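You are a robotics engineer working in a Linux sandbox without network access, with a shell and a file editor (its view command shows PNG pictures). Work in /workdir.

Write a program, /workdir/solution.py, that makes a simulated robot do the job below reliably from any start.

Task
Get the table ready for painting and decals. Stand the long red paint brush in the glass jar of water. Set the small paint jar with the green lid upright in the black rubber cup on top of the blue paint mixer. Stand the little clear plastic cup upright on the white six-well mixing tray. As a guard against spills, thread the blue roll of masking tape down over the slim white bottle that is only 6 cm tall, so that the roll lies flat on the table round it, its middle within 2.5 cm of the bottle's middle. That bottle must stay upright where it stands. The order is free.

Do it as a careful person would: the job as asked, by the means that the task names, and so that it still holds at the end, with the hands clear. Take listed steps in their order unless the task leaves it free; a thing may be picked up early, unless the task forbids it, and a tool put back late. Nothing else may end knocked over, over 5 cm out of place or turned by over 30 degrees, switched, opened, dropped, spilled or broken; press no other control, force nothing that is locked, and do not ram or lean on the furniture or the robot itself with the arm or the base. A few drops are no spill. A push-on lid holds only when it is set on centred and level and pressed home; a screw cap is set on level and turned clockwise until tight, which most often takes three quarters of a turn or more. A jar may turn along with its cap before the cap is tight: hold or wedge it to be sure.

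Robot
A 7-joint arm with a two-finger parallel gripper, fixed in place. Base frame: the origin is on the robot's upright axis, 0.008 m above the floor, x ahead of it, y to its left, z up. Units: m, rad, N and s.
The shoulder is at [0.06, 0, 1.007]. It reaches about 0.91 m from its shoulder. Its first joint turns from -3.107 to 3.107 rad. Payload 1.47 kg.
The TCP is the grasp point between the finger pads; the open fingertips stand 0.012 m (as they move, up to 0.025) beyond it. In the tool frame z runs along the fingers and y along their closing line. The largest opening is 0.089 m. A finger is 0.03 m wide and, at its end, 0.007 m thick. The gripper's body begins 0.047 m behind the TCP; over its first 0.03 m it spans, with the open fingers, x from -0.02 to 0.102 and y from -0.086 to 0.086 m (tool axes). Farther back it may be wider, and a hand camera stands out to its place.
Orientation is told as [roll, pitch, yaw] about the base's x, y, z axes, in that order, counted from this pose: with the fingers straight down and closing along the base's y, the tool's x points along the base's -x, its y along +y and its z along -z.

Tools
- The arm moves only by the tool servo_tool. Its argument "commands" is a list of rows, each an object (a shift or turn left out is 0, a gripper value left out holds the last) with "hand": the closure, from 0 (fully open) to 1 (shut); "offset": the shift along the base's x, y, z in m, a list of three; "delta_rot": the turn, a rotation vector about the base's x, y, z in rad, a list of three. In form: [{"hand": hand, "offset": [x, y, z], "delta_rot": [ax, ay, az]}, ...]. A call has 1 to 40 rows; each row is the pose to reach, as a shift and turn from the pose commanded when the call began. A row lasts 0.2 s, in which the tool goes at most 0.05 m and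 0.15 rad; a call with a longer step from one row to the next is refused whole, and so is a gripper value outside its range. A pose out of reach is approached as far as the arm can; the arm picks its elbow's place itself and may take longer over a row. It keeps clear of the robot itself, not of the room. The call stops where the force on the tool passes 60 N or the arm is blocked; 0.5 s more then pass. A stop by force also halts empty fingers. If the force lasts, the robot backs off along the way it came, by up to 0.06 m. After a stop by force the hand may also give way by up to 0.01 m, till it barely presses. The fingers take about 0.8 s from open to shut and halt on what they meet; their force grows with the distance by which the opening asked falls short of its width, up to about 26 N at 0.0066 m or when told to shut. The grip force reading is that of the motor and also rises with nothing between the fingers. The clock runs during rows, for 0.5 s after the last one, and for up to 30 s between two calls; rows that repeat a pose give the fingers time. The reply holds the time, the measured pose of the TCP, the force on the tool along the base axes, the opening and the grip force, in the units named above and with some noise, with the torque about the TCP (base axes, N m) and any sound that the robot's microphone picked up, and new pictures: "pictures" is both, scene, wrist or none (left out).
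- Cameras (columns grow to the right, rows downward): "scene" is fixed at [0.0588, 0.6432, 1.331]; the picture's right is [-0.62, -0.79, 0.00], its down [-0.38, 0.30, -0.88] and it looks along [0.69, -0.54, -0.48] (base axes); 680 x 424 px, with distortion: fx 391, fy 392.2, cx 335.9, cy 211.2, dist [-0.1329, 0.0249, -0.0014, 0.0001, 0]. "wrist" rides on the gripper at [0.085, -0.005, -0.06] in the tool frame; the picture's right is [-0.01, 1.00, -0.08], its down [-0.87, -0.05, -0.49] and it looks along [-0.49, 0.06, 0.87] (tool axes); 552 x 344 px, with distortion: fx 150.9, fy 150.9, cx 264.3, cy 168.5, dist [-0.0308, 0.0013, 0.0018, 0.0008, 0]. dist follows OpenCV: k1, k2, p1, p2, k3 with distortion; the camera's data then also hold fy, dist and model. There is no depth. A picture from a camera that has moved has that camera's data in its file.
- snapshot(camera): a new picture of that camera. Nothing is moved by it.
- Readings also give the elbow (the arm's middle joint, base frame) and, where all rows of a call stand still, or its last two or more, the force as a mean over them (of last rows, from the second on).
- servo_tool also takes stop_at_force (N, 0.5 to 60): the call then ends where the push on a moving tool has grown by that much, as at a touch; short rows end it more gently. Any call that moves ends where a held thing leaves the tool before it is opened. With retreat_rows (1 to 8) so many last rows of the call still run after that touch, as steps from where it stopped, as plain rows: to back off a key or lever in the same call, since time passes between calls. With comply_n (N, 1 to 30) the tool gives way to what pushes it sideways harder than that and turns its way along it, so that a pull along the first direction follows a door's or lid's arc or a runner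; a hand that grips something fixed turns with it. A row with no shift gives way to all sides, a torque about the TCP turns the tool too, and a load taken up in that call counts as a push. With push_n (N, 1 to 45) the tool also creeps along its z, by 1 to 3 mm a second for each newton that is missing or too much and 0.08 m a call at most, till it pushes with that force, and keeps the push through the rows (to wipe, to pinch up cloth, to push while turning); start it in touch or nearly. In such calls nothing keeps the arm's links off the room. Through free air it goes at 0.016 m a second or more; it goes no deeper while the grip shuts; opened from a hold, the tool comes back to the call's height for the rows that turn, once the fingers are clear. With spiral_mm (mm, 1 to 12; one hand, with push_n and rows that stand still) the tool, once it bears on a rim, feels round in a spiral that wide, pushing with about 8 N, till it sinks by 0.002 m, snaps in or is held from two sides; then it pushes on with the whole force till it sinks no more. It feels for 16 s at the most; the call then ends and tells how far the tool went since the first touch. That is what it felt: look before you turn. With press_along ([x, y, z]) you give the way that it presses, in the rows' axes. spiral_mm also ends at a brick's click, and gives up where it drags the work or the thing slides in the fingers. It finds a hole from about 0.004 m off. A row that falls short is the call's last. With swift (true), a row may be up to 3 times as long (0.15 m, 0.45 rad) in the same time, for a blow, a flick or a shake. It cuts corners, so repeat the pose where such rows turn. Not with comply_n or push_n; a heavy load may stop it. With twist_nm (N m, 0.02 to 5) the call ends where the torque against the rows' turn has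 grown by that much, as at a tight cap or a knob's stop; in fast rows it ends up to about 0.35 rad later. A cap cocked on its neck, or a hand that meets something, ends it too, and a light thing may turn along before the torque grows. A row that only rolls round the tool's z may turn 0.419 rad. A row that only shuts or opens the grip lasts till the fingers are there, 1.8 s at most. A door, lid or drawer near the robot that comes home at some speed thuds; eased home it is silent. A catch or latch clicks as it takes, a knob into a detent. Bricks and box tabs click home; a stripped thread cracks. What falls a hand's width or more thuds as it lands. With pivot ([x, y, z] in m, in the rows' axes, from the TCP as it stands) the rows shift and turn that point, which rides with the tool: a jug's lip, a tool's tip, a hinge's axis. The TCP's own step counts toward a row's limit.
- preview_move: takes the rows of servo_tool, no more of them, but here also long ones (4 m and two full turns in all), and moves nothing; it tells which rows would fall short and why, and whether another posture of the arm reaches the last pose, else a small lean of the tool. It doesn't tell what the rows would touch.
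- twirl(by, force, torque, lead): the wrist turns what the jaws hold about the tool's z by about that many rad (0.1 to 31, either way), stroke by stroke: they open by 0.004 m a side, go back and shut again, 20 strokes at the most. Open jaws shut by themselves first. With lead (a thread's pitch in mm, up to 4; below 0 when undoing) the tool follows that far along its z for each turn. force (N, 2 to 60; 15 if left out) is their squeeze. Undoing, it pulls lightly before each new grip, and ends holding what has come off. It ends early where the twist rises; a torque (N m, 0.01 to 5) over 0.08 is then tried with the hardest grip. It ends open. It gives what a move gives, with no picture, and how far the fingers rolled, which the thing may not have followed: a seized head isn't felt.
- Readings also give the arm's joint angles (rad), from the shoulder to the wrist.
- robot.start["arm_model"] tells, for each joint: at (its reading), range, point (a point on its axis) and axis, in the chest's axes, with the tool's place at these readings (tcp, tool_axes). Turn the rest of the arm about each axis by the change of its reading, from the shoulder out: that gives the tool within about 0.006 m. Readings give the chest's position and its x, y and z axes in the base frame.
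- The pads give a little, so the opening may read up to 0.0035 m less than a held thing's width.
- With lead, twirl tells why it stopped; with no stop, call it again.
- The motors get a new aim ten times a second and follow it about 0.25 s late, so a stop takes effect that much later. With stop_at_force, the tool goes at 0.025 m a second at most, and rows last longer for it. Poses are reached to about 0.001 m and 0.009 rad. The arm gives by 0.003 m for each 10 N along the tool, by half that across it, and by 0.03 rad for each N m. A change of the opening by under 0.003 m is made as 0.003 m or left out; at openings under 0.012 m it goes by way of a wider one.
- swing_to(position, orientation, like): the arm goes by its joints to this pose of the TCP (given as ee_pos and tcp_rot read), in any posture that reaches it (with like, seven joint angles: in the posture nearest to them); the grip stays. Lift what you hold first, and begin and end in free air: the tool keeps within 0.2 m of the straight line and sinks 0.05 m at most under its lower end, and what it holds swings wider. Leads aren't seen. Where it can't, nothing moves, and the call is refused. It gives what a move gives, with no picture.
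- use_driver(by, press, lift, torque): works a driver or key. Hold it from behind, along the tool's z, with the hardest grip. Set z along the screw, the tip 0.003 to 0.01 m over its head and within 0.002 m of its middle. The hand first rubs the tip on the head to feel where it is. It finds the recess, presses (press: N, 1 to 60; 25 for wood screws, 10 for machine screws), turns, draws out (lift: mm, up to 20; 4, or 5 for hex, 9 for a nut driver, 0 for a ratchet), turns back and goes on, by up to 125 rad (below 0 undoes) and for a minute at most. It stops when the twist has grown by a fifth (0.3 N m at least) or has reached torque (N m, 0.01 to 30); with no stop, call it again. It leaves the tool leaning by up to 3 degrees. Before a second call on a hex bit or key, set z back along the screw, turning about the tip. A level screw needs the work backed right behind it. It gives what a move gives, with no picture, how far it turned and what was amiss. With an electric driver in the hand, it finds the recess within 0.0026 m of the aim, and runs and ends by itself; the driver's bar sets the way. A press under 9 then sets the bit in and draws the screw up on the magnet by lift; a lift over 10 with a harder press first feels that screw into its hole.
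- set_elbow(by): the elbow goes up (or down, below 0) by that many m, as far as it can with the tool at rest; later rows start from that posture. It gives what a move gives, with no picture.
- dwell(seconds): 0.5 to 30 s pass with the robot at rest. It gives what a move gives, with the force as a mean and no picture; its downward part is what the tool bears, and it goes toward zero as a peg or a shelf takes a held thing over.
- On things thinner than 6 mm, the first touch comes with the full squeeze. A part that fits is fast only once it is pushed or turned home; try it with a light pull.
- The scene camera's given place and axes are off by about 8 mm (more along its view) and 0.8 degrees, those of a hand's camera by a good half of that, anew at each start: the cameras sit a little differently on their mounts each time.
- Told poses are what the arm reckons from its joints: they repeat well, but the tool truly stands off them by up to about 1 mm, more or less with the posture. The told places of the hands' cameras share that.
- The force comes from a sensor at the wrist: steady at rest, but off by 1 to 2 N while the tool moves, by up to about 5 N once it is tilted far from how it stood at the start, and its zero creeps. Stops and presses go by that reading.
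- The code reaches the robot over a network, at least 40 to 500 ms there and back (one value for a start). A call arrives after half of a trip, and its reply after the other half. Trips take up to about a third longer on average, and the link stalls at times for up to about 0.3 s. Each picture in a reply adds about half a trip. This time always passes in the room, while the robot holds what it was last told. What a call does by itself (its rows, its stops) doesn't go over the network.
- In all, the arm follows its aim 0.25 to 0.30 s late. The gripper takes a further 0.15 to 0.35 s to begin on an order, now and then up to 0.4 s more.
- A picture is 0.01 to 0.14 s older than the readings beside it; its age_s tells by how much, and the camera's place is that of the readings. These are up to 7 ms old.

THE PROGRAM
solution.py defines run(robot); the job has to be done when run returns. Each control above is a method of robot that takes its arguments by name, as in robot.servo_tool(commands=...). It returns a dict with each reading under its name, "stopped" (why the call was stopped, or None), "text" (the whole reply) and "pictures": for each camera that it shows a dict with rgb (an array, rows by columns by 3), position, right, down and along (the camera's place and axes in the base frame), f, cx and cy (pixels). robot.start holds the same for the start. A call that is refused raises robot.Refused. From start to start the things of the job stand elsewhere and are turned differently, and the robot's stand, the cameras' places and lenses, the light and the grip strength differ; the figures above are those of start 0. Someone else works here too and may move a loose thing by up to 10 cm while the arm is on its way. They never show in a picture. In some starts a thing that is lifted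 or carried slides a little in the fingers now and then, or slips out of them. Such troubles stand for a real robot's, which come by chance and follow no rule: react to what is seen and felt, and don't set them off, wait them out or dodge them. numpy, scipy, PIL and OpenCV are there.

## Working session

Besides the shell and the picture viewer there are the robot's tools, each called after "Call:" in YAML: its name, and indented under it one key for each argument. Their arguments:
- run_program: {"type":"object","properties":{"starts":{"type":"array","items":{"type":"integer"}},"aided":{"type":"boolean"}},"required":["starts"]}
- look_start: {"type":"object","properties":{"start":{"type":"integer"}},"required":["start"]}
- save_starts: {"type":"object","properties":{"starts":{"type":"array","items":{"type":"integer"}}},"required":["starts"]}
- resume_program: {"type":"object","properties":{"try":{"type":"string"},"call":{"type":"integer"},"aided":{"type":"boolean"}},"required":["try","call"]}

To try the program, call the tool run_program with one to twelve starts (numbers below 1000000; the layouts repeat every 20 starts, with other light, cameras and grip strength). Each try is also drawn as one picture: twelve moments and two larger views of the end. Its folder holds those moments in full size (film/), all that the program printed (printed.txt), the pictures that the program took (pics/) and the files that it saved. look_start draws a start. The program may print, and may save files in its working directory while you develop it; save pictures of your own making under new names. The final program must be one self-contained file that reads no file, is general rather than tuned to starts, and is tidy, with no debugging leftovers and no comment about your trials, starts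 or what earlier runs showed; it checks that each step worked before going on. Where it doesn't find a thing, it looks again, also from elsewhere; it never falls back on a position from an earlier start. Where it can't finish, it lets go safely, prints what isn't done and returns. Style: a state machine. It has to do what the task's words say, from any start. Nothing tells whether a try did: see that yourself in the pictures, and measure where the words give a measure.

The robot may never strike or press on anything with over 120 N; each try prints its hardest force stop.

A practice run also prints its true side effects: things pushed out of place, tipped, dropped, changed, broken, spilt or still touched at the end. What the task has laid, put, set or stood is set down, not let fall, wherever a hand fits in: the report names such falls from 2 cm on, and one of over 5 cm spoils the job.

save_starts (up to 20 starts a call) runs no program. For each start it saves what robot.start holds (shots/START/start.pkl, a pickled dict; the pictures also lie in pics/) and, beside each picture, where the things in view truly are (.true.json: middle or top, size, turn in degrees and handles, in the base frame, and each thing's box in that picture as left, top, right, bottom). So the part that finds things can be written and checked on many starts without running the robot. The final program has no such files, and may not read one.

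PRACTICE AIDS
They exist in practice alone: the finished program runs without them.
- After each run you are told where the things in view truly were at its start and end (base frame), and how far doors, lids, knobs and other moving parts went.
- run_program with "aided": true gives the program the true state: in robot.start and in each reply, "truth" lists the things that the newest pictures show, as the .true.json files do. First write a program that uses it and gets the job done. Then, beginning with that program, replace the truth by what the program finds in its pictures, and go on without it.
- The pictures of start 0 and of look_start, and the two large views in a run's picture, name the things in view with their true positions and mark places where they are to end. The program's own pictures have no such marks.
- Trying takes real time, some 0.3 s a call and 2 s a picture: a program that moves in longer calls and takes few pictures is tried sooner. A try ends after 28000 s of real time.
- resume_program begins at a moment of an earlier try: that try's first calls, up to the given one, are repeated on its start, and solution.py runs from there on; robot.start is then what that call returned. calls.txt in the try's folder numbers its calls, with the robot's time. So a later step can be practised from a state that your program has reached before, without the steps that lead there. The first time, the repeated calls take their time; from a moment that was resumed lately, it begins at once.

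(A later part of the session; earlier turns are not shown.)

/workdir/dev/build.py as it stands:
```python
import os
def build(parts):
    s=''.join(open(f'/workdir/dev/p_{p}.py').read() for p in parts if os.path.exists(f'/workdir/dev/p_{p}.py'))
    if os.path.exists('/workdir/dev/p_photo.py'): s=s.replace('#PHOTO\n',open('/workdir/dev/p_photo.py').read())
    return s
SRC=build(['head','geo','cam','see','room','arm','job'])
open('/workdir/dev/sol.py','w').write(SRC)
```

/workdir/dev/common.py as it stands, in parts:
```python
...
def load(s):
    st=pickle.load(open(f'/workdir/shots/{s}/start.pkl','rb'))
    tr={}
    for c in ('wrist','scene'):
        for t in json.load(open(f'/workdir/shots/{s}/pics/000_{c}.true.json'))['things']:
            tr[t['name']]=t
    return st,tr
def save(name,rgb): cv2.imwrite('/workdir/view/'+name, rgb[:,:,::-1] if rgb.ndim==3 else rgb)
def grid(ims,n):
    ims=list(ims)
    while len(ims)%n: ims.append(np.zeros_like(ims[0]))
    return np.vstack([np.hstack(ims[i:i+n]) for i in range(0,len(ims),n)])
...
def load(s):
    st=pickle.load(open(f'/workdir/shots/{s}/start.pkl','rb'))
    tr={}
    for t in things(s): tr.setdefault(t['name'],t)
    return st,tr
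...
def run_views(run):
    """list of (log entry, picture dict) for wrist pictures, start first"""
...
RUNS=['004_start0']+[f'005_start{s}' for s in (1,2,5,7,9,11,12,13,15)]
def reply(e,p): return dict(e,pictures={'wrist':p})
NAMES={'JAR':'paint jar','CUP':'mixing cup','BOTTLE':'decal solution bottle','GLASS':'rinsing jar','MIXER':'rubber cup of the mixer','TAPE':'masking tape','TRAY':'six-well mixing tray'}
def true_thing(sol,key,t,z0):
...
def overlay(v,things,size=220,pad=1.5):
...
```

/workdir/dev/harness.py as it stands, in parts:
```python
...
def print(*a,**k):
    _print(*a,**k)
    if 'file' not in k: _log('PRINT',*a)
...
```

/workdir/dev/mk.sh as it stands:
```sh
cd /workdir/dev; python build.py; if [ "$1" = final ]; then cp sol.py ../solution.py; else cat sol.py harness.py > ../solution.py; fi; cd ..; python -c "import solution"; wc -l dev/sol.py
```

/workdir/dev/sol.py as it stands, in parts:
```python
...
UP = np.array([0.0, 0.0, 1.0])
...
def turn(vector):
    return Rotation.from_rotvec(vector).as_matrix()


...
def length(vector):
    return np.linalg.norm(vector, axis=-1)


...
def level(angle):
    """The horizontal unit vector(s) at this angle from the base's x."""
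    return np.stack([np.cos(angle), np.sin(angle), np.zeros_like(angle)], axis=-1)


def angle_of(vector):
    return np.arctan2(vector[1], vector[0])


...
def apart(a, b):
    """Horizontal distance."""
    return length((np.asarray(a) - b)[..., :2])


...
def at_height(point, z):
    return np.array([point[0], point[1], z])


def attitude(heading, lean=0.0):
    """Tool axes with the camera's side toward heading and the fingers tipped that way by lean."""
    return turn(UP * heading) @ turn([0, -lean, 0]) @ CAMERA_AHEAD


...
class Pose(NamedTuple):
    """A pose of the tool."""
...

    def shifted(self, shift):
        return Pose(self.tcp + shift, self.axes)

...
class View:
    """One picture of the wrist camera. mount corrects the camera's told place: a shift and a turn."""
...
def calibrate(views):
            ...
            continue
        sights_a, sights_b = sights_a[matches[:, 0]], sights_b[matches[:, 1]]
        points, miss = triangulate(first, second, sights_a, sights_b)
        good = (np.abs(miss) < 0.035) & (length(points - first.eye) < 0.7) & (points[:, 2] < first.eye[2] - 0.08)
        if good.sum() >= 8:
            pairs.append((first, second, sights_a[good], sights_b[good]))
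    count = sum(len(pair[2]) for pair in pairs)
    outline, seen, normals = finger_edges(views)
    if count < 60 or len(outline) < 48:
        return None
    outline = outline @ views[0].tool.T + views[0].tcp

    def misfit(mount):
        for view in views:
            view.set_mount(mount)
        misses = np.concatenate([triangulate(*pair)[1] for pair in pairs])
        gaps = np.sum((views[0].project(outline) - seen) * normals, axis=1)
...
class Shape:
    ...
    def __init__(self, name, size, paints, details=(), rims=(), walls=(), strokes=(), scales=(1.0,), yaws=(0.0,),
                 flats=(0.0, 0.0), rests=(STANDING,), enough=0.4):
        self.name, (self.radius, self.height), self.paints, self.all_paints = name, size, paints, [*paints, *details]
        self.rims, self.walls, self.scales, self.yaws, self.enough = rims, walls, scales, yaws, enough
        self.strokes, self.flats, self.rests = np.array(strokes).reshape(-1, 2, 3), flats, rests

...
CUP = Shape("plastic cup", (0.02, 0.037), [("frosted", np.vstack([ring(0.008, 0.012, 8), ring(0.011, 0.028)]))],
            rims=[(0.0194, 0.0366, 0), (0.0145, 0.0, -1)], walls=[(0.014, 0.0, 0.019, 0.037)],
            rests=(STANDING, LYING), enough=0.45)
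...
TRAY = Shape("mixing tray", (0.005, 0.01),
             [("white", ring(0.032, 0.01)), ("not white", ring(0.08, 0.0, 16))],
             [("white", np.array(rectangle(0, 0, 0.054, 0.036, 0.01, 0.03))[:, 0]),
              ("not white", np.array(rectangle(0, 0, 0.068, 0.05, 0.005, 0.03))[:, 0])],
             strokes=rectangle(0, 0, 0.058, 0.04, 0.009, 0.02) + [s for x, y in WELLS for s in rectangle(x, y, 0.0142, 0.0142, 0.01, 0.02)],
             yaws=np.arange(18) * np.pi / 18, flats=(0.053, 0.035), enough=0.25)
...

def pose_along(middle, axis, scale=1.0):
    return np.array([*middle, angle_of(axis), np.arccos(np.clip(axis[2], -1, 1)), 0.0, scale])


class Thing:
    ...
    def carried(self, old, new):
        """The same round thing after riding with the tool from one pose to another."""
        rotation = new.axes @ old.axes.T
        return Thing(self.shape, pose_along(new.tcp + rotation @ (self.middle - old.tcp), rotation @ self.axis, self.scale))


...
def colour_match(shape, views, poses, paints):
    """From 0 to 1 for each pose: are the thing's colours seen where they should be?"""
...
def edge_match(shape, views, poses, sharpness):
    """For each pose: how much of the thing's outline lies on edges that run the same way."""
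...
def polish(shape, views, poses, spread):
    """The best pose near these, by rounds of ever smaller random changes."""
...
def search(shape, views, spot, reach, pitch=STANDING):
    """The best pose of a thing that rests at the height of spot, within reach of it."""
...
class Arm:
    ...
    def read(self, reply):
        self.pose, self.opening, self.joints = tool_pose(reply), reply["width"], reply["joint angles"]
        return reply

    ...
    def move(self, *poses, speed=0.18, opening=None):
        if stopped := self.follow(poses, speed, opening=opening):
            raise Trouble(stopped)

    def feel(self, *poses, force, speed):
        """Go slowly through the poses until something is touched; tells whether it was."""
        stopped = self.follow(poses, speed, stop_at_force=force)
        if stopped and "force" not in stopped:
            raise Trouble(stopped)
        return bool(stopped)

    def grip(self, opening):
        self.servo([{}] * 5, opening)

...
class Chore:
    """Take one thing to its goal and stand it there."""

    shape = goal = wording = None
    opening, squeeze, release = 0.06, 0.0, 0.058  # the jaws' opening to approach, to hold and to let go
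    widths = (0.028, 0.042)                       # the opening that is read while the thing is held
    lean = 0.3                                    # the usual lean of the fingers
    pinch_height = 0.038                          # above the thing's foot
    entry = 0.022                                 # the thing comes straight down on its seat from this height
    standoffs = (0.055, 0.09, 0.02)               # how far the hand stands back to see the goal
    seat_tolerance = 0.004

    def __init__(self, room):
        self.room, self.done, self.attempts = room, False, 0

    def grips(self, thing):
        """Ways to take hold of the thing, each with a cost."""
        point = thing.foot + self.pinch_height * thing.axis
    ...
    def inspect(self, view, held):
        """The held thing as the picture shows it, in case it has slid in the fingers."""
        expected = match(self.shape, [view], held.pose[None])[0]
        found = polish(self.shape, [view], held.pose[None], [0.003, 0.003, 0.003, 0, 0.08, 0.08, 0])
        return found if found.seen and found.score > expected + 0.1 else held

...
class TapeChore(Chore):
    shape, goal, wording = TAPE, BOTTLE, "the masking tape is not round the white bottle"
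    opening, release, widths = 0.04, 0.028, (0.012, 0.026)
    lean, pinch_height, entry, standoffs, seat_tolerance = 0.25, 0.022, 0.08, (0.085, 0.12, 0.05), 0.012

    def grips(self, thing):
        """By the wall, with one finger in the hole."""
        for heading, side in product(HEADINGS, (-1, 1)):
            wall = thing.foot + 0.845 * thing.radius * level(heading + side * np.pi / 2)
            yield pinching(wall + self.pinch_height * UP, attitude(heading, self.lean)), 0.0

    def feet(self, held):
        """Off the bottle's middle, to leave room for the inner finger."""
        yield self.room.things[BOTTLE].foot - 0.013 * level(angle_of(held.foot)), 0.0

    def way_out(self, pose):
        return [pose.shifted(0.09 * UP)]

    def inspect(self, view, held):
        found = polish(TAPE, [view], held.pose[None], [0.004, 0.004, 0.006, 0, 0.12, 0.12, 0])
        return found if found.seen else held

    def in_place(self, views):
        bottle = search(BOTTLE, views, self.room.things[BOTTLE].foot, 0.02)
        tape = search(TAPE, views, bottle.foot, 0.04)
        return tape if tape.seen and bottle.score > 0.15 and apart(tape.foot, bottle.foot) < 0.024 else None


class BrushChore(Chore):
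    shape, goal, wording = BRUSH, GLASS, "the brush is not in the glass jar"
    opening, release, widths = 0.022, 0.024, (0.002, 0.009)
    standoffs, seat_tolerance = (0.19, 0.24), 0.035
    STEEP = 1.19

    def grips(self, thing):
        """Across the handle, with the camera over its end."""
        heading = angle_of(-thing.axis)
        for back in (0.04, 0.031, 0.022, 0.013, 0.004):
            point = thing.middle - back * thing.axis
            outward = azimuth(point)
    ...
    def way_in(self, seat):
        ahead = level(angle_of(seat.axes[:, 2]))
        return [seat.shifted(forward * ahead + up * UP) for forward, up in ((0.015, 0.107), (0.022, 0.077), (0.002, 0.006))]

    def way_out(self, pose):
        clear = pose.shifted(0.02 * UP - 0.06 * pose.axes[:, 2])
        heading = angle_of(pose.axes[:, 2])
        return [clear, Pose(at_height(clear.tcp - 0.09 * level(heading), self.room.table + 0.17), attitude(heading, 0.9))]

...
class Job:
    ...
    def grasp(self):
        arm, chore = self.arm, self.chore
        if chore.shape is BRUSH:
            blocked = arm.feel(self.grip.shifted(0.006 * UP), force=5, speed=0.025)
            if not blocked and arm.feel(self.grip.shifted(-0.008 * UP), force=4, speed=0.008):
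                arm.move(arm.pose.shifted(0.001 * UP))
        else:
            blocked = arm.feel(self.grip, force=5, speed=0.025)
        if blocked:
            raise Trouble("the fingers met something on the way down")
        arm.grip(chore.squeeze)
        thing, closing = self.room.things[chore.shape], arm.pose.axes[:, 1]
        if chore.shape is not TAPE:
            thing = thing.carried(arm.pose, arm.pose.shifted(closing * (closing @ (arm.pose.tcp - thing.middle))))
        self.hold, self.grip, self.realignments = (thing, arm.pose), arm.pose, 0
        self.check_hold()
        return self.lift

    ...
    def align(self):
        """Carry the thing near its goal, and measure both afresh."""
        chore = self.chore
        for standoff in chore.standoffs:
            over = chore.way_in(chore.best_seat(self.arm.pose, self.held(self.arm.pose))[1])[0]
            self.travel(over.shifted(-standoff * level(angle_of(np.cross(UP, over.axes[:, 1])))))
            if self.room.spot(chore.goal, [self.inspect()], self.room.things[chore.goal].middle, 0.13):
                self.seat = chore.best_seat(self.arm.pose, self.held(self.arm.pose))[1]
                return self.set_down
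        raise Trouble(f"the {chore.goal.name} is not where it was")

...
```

```bash
cd /workdir/runs/009_start0; grep -v '^   #' out.txt | awk 'NR<48 || /paint jar|plastic cup|masking|mixer|tray|bottle/' | grep -v 'STATE ch' | cut -c1-190 | head -110; grep -A5 'STATE grasp:paint brush' out.txt | head -20 | cut -c1-150
```

```text
STATE survey: cpu=0
  calibrate None
  calibrate ([-0.1, -3.6, -1.2, 0.6, 3.8, 0.8], 0.7551)
  spot  masking tape s=0.98 m=[0.4322, 0.2286, 0.7673] tilt=0 yaw=0 sc=0.97 ERR=[-1.0, -3.0, 3.0] ttilt=0
  spot  paint mixer s=0.67 m=[0.6029, -0.028, 0.8011] tilt=0 yaw=0 sc=1.00
  calibrate ([-0.3, -3.3, -1.5, 4.4, 3.4, 1.6], 0.7538)
  spot  lamp s=0.74 m=[0.8509, 0.1307, 0.7663] tilt=0 yaw=0 sc=1.00
  spot  paint mixer s=0.77 m=[0.6042, -0.025, 0.7998] tilt=0 yaw=0 sc=1.00 ERR=[-3.0, 2.0, 12.0] ttilt=0
  spot  glass jar s=0.80 m=[0.7332, 0.0194, 0.7948] tilt=0 yaw=0 sc=1.00 ERR=[-2.0, 1.0, 2.0] ttilt=0
  spot  mixing tray s=0.26 m=[0.6616, 0.4553, 0.7588] tilt=0 yaw=49 sc=1.00 ERR=[-3.0, -3.0, 2.0] ttilt=0
  spot  white bottle s=0.55 m=[0.5506, 0.2031, 0.7848] tilt=0 yaw=0 sc=1.00 ERR=[-0.0, 0.0, 3.0] ttilt=0
  spot  masking tape s=0.97 m=[0.4332, 0.2315, 0.7661] tilt=0 yaw=0 sc=0.98 ERR=[0.0, -1.0, 2.0] ttilt=0
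  spot  paint jar s=0.83 m=[0.5341, 0.0768, 0.7758] tilt=0 yaw=0 sc=1.00 ERR=[-1.0, 1.0, 4.0] ttilt=0
  spot  plastic cup s=0.74 m=[0.3357, 0.192, 0.7723] tilt=0 yaw=0 sc=1.00 ERR=[1.0, 1.0, 1.0] ttilt=0
  spot  paint brush s=0.79 m=[0.3778, 0.0708, 0.7568] tilt=90 yaw=139 sc=1.00 ERR=[-1.0, 3.0, 2.0] ttilt=1
STATE locate:paint brush cpu=21
  spot  paint brush s=0.85 m=[0.3782, 0.0691, 0.7568] tilt=90 yaw=139 sc=1.00 ERR=[-1.0, 1.0, 2.0] ttilt=1
STATE approach:paint brush cpu=22
  seat [0.7405, 0.0181, 0.8768, -0.2339, -1.1668, -0.1979] cost=0.003
  grip [0.402, 0.049, 0.779, 0.0, 0.0, -0.862] awk=0.000 clut=0.18
  spot  paint brush s=0.92 m=[0.3779, 0.0694, 0.7568] tilt=90 yaw=139 sc=1.00 ERR=[-1.0, 1.0, 2.0] ttilt=1
STATE grasp:paint brush cpu=22
STATE lift:paint brush cpu=22
  inspect paint brush s=0.00 m=[0.3781, 0.0694, 0.7864] tilt=90 yaw=139 sc=1.00 ERR=[-1.0, 0.0, 1.0] ttilt=2 in tool [-0.0308, -0.0, 0.0213] [-1.0, -0.0, -0.0]
STATE align:paint brush cpu=22
  seat [0.741, 0.0177, 0.8763, -0.2332, -1.1669, -0.1973] cost=0.003
  inspect paint brush s=0.00 m=[0.5762, 0.046, 0.9471] tilt=158 yaw=169 sc=1.00 ERR=[-2.0, 1.0, -1.0] ttilt=67 in tool [-0.0308, -0.0, 0.0213] [-1.0, -0.0, -0.0]
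     weak glass jar s=0.23 m=[0.75, 0.0263, 0.7948] tilt=0 yaw=0 sc=1.00 ERR=[15.0, 8.0, 2.0] ttilt=0
  spot glass jar None
  seat [0.741, 0.0177, 0.8763, -0.2332, -1.1669, -0.1973] cost=0.003
  inspect paint brush s=0.00 m=[0.5284, 0.0547, 0.9473] tilt=158 yaw=170 sc=1.00 ERR=[-2.0, 1.0, -1.0] ttilt=67 in tool [-0.0308, -0.0, 0.0213] [-1.0, -0.0, -0.0]
     weak glass jar s=0.35 m=[0.7404, 0.0257, 0.7948] tilt=0 yaw=0 sc=1.00 ERR=[5.0, 8.0, 2.0] ttilt=0
  spot glass jar None
PRINT align: the glass jar is not where it was
STATE recover:paint brush cpu=23
STATE locate:paint brush cpu=23
  spot  glass jar s=0.80 m=[0.7344, 0.019, 0.7948] tilt=0 yaw=0 sc=1.00 ERR=[-1.0, 1.0, 2.0] ttilt=0
  spot  paint brush s=0.91 m=[0.3787, 0.0723, 0.7568] tilt=90 yaw=138 sc=1.00 ERR=[-1.0, 2.0, 2.0] ttilt=30
STATE approach:paint brush cpu=24
  seat [0.7416, 0.0177, 0.8768, -0.2339, -1.1668, -0.1979] cost=0.003
  grip [0.402, 0.052, 0.779, 0.0, 0.0, -0.877] awk=0.000 clut=0.16
  spot  paint brush s=0.91 m=[0.3804, 0.0708, 0.7568] tilt=90 yaw=138 sc=1.00 ERR=[0.0, 1.0, 2.0] ttilt=30
STATE grasp:paint brush cpu=24
PRINT grasp: the paint brush is not in the fingers
STATE recover:paint brush cpu=24
STATE locate:paint jar cpu=26
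  spot  paint jar s=0.91 m=[0.5351, 0.0765, 0.7758] tilt=0 yaw=0 sc=1.00 ERR=[0.0, 0.0, 4.0] ttilt=0
STATE approach:paint jar cpu=26
  spot  paint jar s=0.90 m=[0.5364, 0.0772, 0.7758] tilt=0 yaw=0 sc=1.00 ERR=[1.0, 1.0, 4.0] ttilt=0
STATE grasp:paint jar cpu=27
STATE lift:paint jar cpu=27
  inspect paint jar s=0.00 m=[0.5355, 0.0774, 0.8052] tilt=0 yaw=12 sc=1.00 ERR=[2.0, 0.0, 3.0] ttilt=0 in tool [-0.0051, -0.0, 0.0238] [0.3, 0.0, -0.95]
STATE align:paint jar cpu=27
  inspect paint jar s=0.00 m=[0.5498, -0.0254, 0.8809] tilt=0 yaw=26 sc=1.00 ERR=[2.0, 1.0, 3.0] ttilt=0 in tool [-0.0051, -0.0, 0.0238] [0.3, 0.0, -0.95]
  spot  paint mixer s=0.94 m=[0.6058, -0.0266, 0.7998] tilt=0 yaw=0 sc=1.00 ERR=[-1.0, 0.0, 12.0] ttilt=0
STATE set_down:paint jar cpu=27
STATE release:paint jar cpu=27
STATE verify:paint jar cpu=27
  in_place paint jar s=0.92 m=[0.606, -0.026, 0.8588] tilt=0 yaw=0 sc=1.00 ERR=[1.0, 1.0, 4.0] ttilt=0
STATE locate:plastic cup cpu=27
  spot  plastic cup s=0.78 m=[0.3342, 0.191, 0.7723] tilt=0 yaw=0 sc=1.00 ERR=[-1.0, -0.0, 1.0] ttilt=0
STATE approach:plastic cup cpu=28
  spot  plastic cup s=0.59 m=[0.384, 0.1512, 0.7723] tilt=0 yaw=0 sc=1.00 ERR=[-2.0, 0.0, 1.0] ttilt=0
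  spot  plastic cup s=0.80 m=[0.3849, 0.1523, 0.7723] tilt=0 yaw=0 sc=1.00 ERR=[-1.0, 1.0, 1.0] ttilt=0
STATE grasp:plastic cup cpu=29
STATE lift:plastic cup cpu=29
  inspect plastic cup s=0.63 m=[0.3873, 0.1532, 0.803] tilt=14 yaw=56 sc=1.00 ERR=[2.0, 1.0, 2.0] ttilt=0 in tool [-0.0026, 0.0018, 0.0201] [0.56, 0.07, -0.83]
STATE align:plastic cup cpu=29
  inspect plastic cup s=0.00 m=[0.6045, 0.4099, 0.805] tilt=0 yaw=-113 sc=1.00 ERR=[2.0, -0.0, 3.0] ttilt=14 in tool [-0.0026, 0.0018, 0.0201] [0.56, 0.07, -0.83]
  spot  mixing tray s=0.35 m=[0.6636, 0.4577, 0.7588] tilt=0 yaw=49 sc=1.00 ERR=[-1.0, -0.0, 2.0] ttilt=0
STATE set_down:plastic cup cpu=30
STATE release:plastic cup cpu=30
STATE verify:plastic cup cpu=30
     weak plastic cup s=0.43 m=[0.6533, 0.4503, 0.7823] tilt=0 yaw=0 sc=1.00 ERR=[-1.0, 1.0, 1.0] ttilt=0
     weak plastic cup s=0.35 m=[0.6794, 0.4503, 0.7823] tilt=0 yaw=0 sc=1.00 ERR=[25.0, 1.0, 1.0] ttilt=0
  in_place plastic cup s=0.43 m=[0.6533, 0.4503, 0.7823] tilt=0 yaw=0 sc=1.00 ERR=[-1.0, 1.0, 1.0] ttilt=0
STATE locate:masking tape cpu=30
  spot  masking tape s=0.99 m=[0.4325, 0.233, 0.7661] tilt=0 yaw=0 sc=0.97 ERR=[-1.0, 1.0, 2.0] ttilt=0
STATE approach:masking tape cpu=30
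  spot  masking tape s=0.99 m=[0.4335, 0.2324, 0.7661] tilt=0 yaw=0 sc=0.96 ERR=[1.0, 0.0, 2.0] ttilt=0
STATE grasp:masking tape cpu=31
STATE lift:masking tape cpu=31
  inspect masking tape s=0.93 m=[0.4373, 0.2302, 0.795] tilt=1 yaw=-66 sc=0.96 ERR=[0.0, -1.0, 1.0] ttilt=0 in tool [-0.0009, -0.0422, 0.02] [0.25, 0.01, -0.97]
STATE align:masking tape cpu=31
  inspect masking tape s=0.96 m=[0.4695, 0.1737, 0.8446] tilt=8 yaw=-164 sc=0.96 ERR=[0.0, -0.0, 2.0] ttilt=7 in tool [0.0, -0.0425, 0.021] [0.12, 0.02, -0.99]
  spot  white bottle s=0.36 m=[0.5503, 0.2025, 0.7848] tilt=0 yaw=0 sc=1.00 ERR=[-1.0, -0.0, 3.0] ttilt=0
STATE set_down:masking tape cpu=31
STATE release:masking tape cpu=31
STATE verify:masking tape cpu=31
  in_place masking tape s=0.90 m=[0.5463, 0.1904, 0.7661] tilt=0 yaw=0 sc=0.98 ERR=[-1.0, -1.0, 2.0] ttilt=0
STATE grasp:paint brush cpu=22
   #33 servo t=80.1 p=[0.4014, 0.0491, 0.7854] F=[0.6, 0.6, 0.1] w=0.022 g=0.1 q=[-0.5, -0.0, 0.7, 2.7, 0.1, 0.5, 0.8]   
   #34 servo t=82.2 p=[0.4009, 0.0488, 0.7771] F=[-0.1, 0.2, 1.6] w=0.022 g=0.1 q=[-0.5, -0.0, 0.7, 2.7, 0.0, 0.4, 0.9]  stopped in row 7: the force o
   #35 servo t=83.1 p=[0.4011, 0.0491, 0.7781] F=[0.0, 0.7, 0.3] w=0.022 g=0.0 q=[-0.5, -0.0, 0.7, 2.7, 0.0, 0.4, 0.9]   
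   #36 servo t=85.4 p=[0.4011, 0.0491, 0.7781] F=[0.0, 0.7, 0.2] w=0.0047 g=24.5 q=[-0.5, -0.0, 0.7, 2.7, 0.0, 0.4, 0.9]   
STATE lift:paint brush cpu=22
--
STATE grasp:paint brush cpu=24
   #58 servo t=136.2 p=[0.4033, 0.0504, 0.7847] F=[0.4, 0.0, 0.3] w=0.0224 g=0.1 q=[0.6, -0.0, -0.4, 2.7, -0.0, 0.5, 0.9]   
   #59 servo t=138.3 p=[0.4033, 0.0502, 0.7771] F=[0.2, 0.2, 0.0] w=0.0224 g=0.2 q=[0.6, 0.0, -0.4, 2.7, 0.0, 0.4, 0.9]  stopped in row 7: the force o
   #60 servo t=139.2 p=[0.4032, 0.05, 0.7779] F=[0.0, 0.7, 0.1] w=0.0224 g=0.0 q=[0.6, 0.0, -0.4, 2.7, 0.0, 0.4, 0.9]   
   #61 servo t=141.5 p=[0.4049, 0.0506, 0.7808] F=[0.8, 0.6, 5.4] w=0.0 g=18.9 q=[0.6, -0.0, -0.4, 2.7, 0.0, 0.5, 0.9]   
PRINT grasp: the paint brush is not in the fingers
--
STATE grasp:paint brush cpu=26
   #75 servo t=173.5 p=[0.4059, 0.0544, 0.785] F=[0.2, 0.5, 0.2] w=0.0224 g=0.1 q=[0.1, -0.0, 0.1, 2.7, 0.0, 0.5, 0.9]   
   #76 servo t=175.6 p=[0.406, 0.0546, 0.7772] F=[-0.1, 0.4, 0.6] w=0.0224 g=0.3 q=[0.1, 0.0, 0.1, 2.7, 0.0, 0.4, 0.9]  stopped in row 7: the force on
   #77 servo t=176.5 p=[0.4061, 0.0545, 0.7784] F=[0.4, 0.1, -0.5] w=0.0224 g=0.0 q=[0.1, 0.0, 0.1, 2.7, 0.0, 0.4, 0.9]   
   #78 servo t=178.8 p=[0.4076, 0.0549, 0.7809] F=[0.3, 0.0, 5.2] w=0.0 g=19.7 q=[0.1, 0.0, 0.1, 2.7, 0.0, 0.5, 0.9]   
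PRINT grasp: the paint brush is not in the fingers
```

```bash
cd /workdir/dev; cat >> common.py <<'E'
def views(sol,run,tag=''):
    out=[]; RV=run_views(run); mount=np.array(RV[-1][0]['mount'])
    for e,p in RV:
        if e['tag'] and tag in e['tag']:
            v=sol.View(reply(e,p),mount); v.e=e; v.table=RV[-1][0]['table']; out.append(v)
    return out
def small(im,w=345): return cv2.resize(im,(w,w*344//552),interpolation=cv2.INTER_AREA)
def truth(v,n):
    T=[t for t in v.e['truth'] if t['name']==n]
    return T[0] if T else None
E
cat > t_x.py <<'E'
import build,sol
from sol import *
from common import *
V=views(sol,'009_start0')
ims=[small(v.rgb) for v in V[:3]]+[small(v.rgb) for v in V[9:12]]
for v in V:
    t=truth(v,'six-well mixing tray')
    if t and length(v.eye-t['centre'])<.42:
        th=search(TRAY,[v],at_height(t['centre'],v.table),.02); P=th.pose[None]
        print(v.e['tag'],round(th.score,2),[round(colour_match(TRAY,[v],P,[p])[0],2) for p in TRAY.all_paints],round(edge_match(TRAY,[v],P,1)[0],2))
        if 'align:pl' in v.e['tag']: o=overlay(v,[th],345,1.2)[65:280]
    if v.e['tag'] in('lift:plastic cup','align:plastic cup'):
        ims.append(overlay(v,[Thing(CUP,v.e['hold'])],345,2.2)[65:280])
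ims.append(o)
save('a.png',grid(ims,3))
E
python t_x.py
```

```text
survey: 0.35 [np.float64(0.65), np.float64(0.84), np.float64(0.97), np.float64(0.99)] 0.66
locate:paint jar 0.22 [np.float64(0.97), np.float64(0.71), np.float64(1.0), np.float64(1.0)] 0.32
approach:paint jar 0.0 [np.float64(0.0), np.float64(0.0), np.float64(0.0), np.float64(0.0)] 0.0
lift:paint jar 0.0 [np.float64(0.0), np.float64(0.0), np.float64(0.0), np.float64(0.0)] 0.0
locate:plastic cup 0.0 [np.float64(0.0), np.float64(0.0), np.float64(0.0), np.float64(0.0)] 0.0
locate:plastic cup 0.0 [np.float64(0.0), np.float64(0.0), np.float64(0.0), np.float64(0.0)] 0.0
approach:plastic cup 0.0 [np.float64(0.0), np.float64(0.0), np.float64(0.0), np.float64(0.0)] 0.0
lift:plastic cup 0.0 [np.float64(0.0), np.float64(0.0), np.float64(0.0), np.float64(0.0)] 0.0
align:plastic cup 0.35 [np.float64(0.66), np.float64(0.83), np.float64(0.87), np.float64(1.0)] 0.73
verify:plastic cup 0.39 [np.float64(0.83), np.float64(0.7), np.float64(1.0), np.float64(0.97)] 0.7
locate:masking tape 0.0 [np.float64(0.0), np.float64(0.0), np.float64(0.0), np.float64(0.0)] 0.0
locate:masking tape 0.0 [np.float64(0.0), np.float64(0.0), np.float64(0.0), np.float64(0.0)] 0.0
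approach:masking tape 0.0 [np.float64(0.0), np.float64(0.0), np.float64(0.0), np.float64(0.0)] 0.0
lift:masking tape 0.0 [np.float64(0.0), np.float64(0.0), np.float64(0.0), np.float64(0.0)] 0.0
align:masking tape 0.0 [np.float64(0.0), np.float64(0.49), np.float64(0.0), np.float64(0.4)] 0.0
verify:masking tape 0.26 [np.float64(1.0), np.float64(0.9), np.float64(0.82), np.float64(0.99)] 0.35
```

View /workdir/view/a.png

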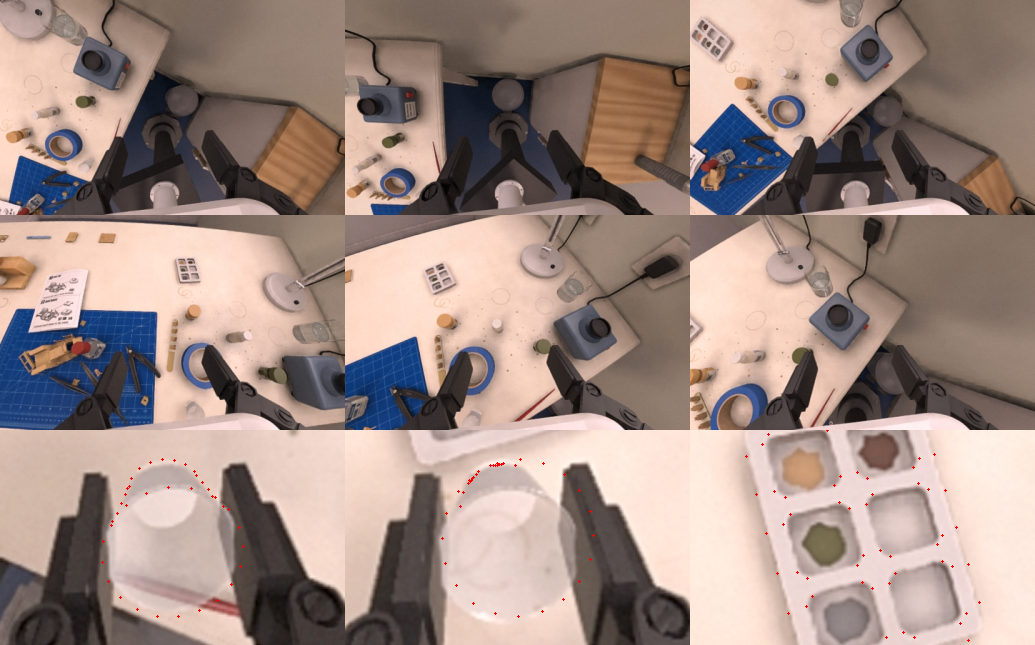

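```bash
cd /workdir/dev; cat > ed.py <<'E'
def sub(f,*pairs):
    p=f'/workdir/dev/{f}.py'; s=open(p).read()
    for a,b in zip(pairs[::2],pairs[1::2]):
        assert s.count(a)==1,(s.count(a),a)
        s=s.replace(a,b)
    open(p,'w').write(s)
def between(f,a,b,new):
    p=f'/workdir/dev/{f}.py'; s=open(p).read(); assert s.count(a)==1,(s.count(a),a)
    i=s.index(a); j=s.index(b,i+1); open(p,'w').write(s[:i]+new+s[j:])
E
python - <<'E'
from ed import *
sub('p_see','[*paints, *details]','details or paints',
'''def pose_along(middle, axis, scale=1.0):
    return np.array([*middle, angle_of(axis), np.arccos(np.clip(axis[2], -1, 1)), 0.0, scale])''',
'''def pose_along(middle, axis, yaw=0.0, scale=1.0):
    x, y, z = axis @ turn(UP * yaw)
    return np.array([*middle, yaw, np.arctan2(x, z), -np.arctan2(y, np.hypot(x, z)), scale])''',
'''        return Thing(self.shape, pose_along(new.tcp + rotation @ (self.middle - old.tcp), rotation @ self.axis, self.scale))''',
'''        middle = new.tcp + rotation @ (self.middle - old.tcp)
        return Thing(self.shape, pose_along(middle, rotation @ self.axis, new.heading, self.scale))''',
'(0.0145, 0.0, -1)]','(0.0138, 0.0, 0)]')
sub('p_cam','''    def shifted(self''','''    @property
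    def heading(self):
        return angle_of(np.cross(UP, self.axes[:, 1]))

    def shifted(self''','count < 60','count < 30')
sub('p_job','standoffs = (0.055, 0.09, 0.02)               # how far the hand stands back to see the goal','standoffs = ((0.055, 0.0), (0.09, 0.0), (0.03, 0.05))  # how far back and aside the hand stands to see the goal',
'(0.085, 0.12, 0.05)','((0.085, 0.0), (0.12, 0.0), (0.06, 0.0))','(0.19, 0.24)','((0.17, 0.08), (0.23, 0.08), (0.23, -0.06))',
'''for standoff in chore.standoffs''','for back, aside in chore.standoffs',
'over.shifted(-standoff * level(angle_of(np.cross(UP, over.axes[:, 1]))))','over.shifted(turn(UP * over.heading) @ (-back, -aside, 0))',
'''            if not blocked and arm.feel(self.grip.shifted(-0.008 * UP), force=4, speed=0.008):
                arm.move(arm.pose.shifted(0.001 * UP))''','''            if not blocked and arm.feel(self.grip.shifted(-0.008 * UP), force=4, speed=0.008):
                arm.move(arm.pose.shifted(-0.0005 * UP))''',
'[0.003, 0.003, 0.003, 0, 0.08, 0.08, 0]','[0.003, 0.003, 0.003, 0, 0.1, 0, 0]',
'level(angle_of(seat.axes[:, 2]))','level(seat.heading)',
'''        heading = angle_of(pose.axes[:, 2])
        return [clear, Pose(at_height(clear.tcp - 0.09 * level(heading), self.room.table + 0.17), attitude(heading, 0.9))]''',
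'''        back = at_height(clear.tcp - 0.09 * level(pose.heading), self.room.table + 0.17)
        return [clear, Pose(back, attitude(pose.heading, 0.9))]''')
E
cat > t_x.py <<'E'
import build,sol
from sol import *
from common import *
cal=pickle.load(open('cal.pkl','rb')); D=[]
for r in RUNS:
    RV=run_views(r)
    for k in (22,23,24,25):
        if k>=len(RV): continue
        e,p=RV[k]; v=View(reply(e,p),cal[r][0]); v.e=e; t=truth(v,'mixing cup')
        if t and t['tilt']<2 and apart(t['centre'],v.tcp)<.01: D.append((v,np.array(t['centre'])))
print(len(D))
for rr,rf,hf in ((.0194,.0138,0),(.0194,.013,0),(.0194,.013,.001),(.019,.0135,.0005),(.0198,.0135,.0005),(.0194,.0145,.0005)):
    CUP.rims=[(rr,.0366,0),(rf,hf,0)]; CUP.walls=[(rf,0,rr-.0006,.037)]; out=[]
    for v,c in D:
        h=Pose(v.tcp,v.tool).heading
        th=polish(CUP,[v],pose_along(c,UP,h)[None],[.003,.003,.003,0,.1,0,0]); out.append([th.score,np.degrees(th.pose[4]),*(1000*(th.middle-c)@turn(UP*h))])
    print(rr,rf,hf,np.round(np.mean(out,0),2),np.round(np.std(out,0),2))
E
python t_x.py; sh mk.sh
```

```text
34
0.0194 0.0138 0 [ 0.67 -0.05  0.39  0.32  0.68] [0.09 1.65 1.34 0.68 2.92]
0.0194 0.013 0 [0.68 0.66 1.03 0.28 1.97] [0.09 2.26 2.12 0.68 3.87]
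0.0194 0.013 0.001 [ 0.69 -0.31  1.2   0.29  2.02] [0.09 1.3  1.32 0.69 3.09]
0.019 0.0135 0.0005 [ 0.68 -0.02  1.37  0.25  2.77] [0.09 1.62 1.26 0.69 3.22]
0.0198 0.0135 0.0005 [ 0.68 -0.54 -0.1   0.37 -0.74] [0.09 1.43 1.35 0.68 2.47]
0.0194 0.0145 0.0005 [ 0.63  0.33 -0.48  0.35 -0.56] [0.08 2.43 1.44 0.8  3.19]
1167 dev/sol.py
```

```bash
cd /workdir/dev; python - <<'E'
from ed import *
sub('p_see','(0.0194, 0.0366, 0), (0.0138, 0.0, 0)','(0.0196, 0.0366, 0), (0.0135, 0.0005, 0)','walls=[(0.014, 0.0, 0.019, 0.037)]','walls=[(0.0137, 0.0, 0.019, 0.037)]')
E
sh mk.sh
```

```text
1167 dev/sol.py
```

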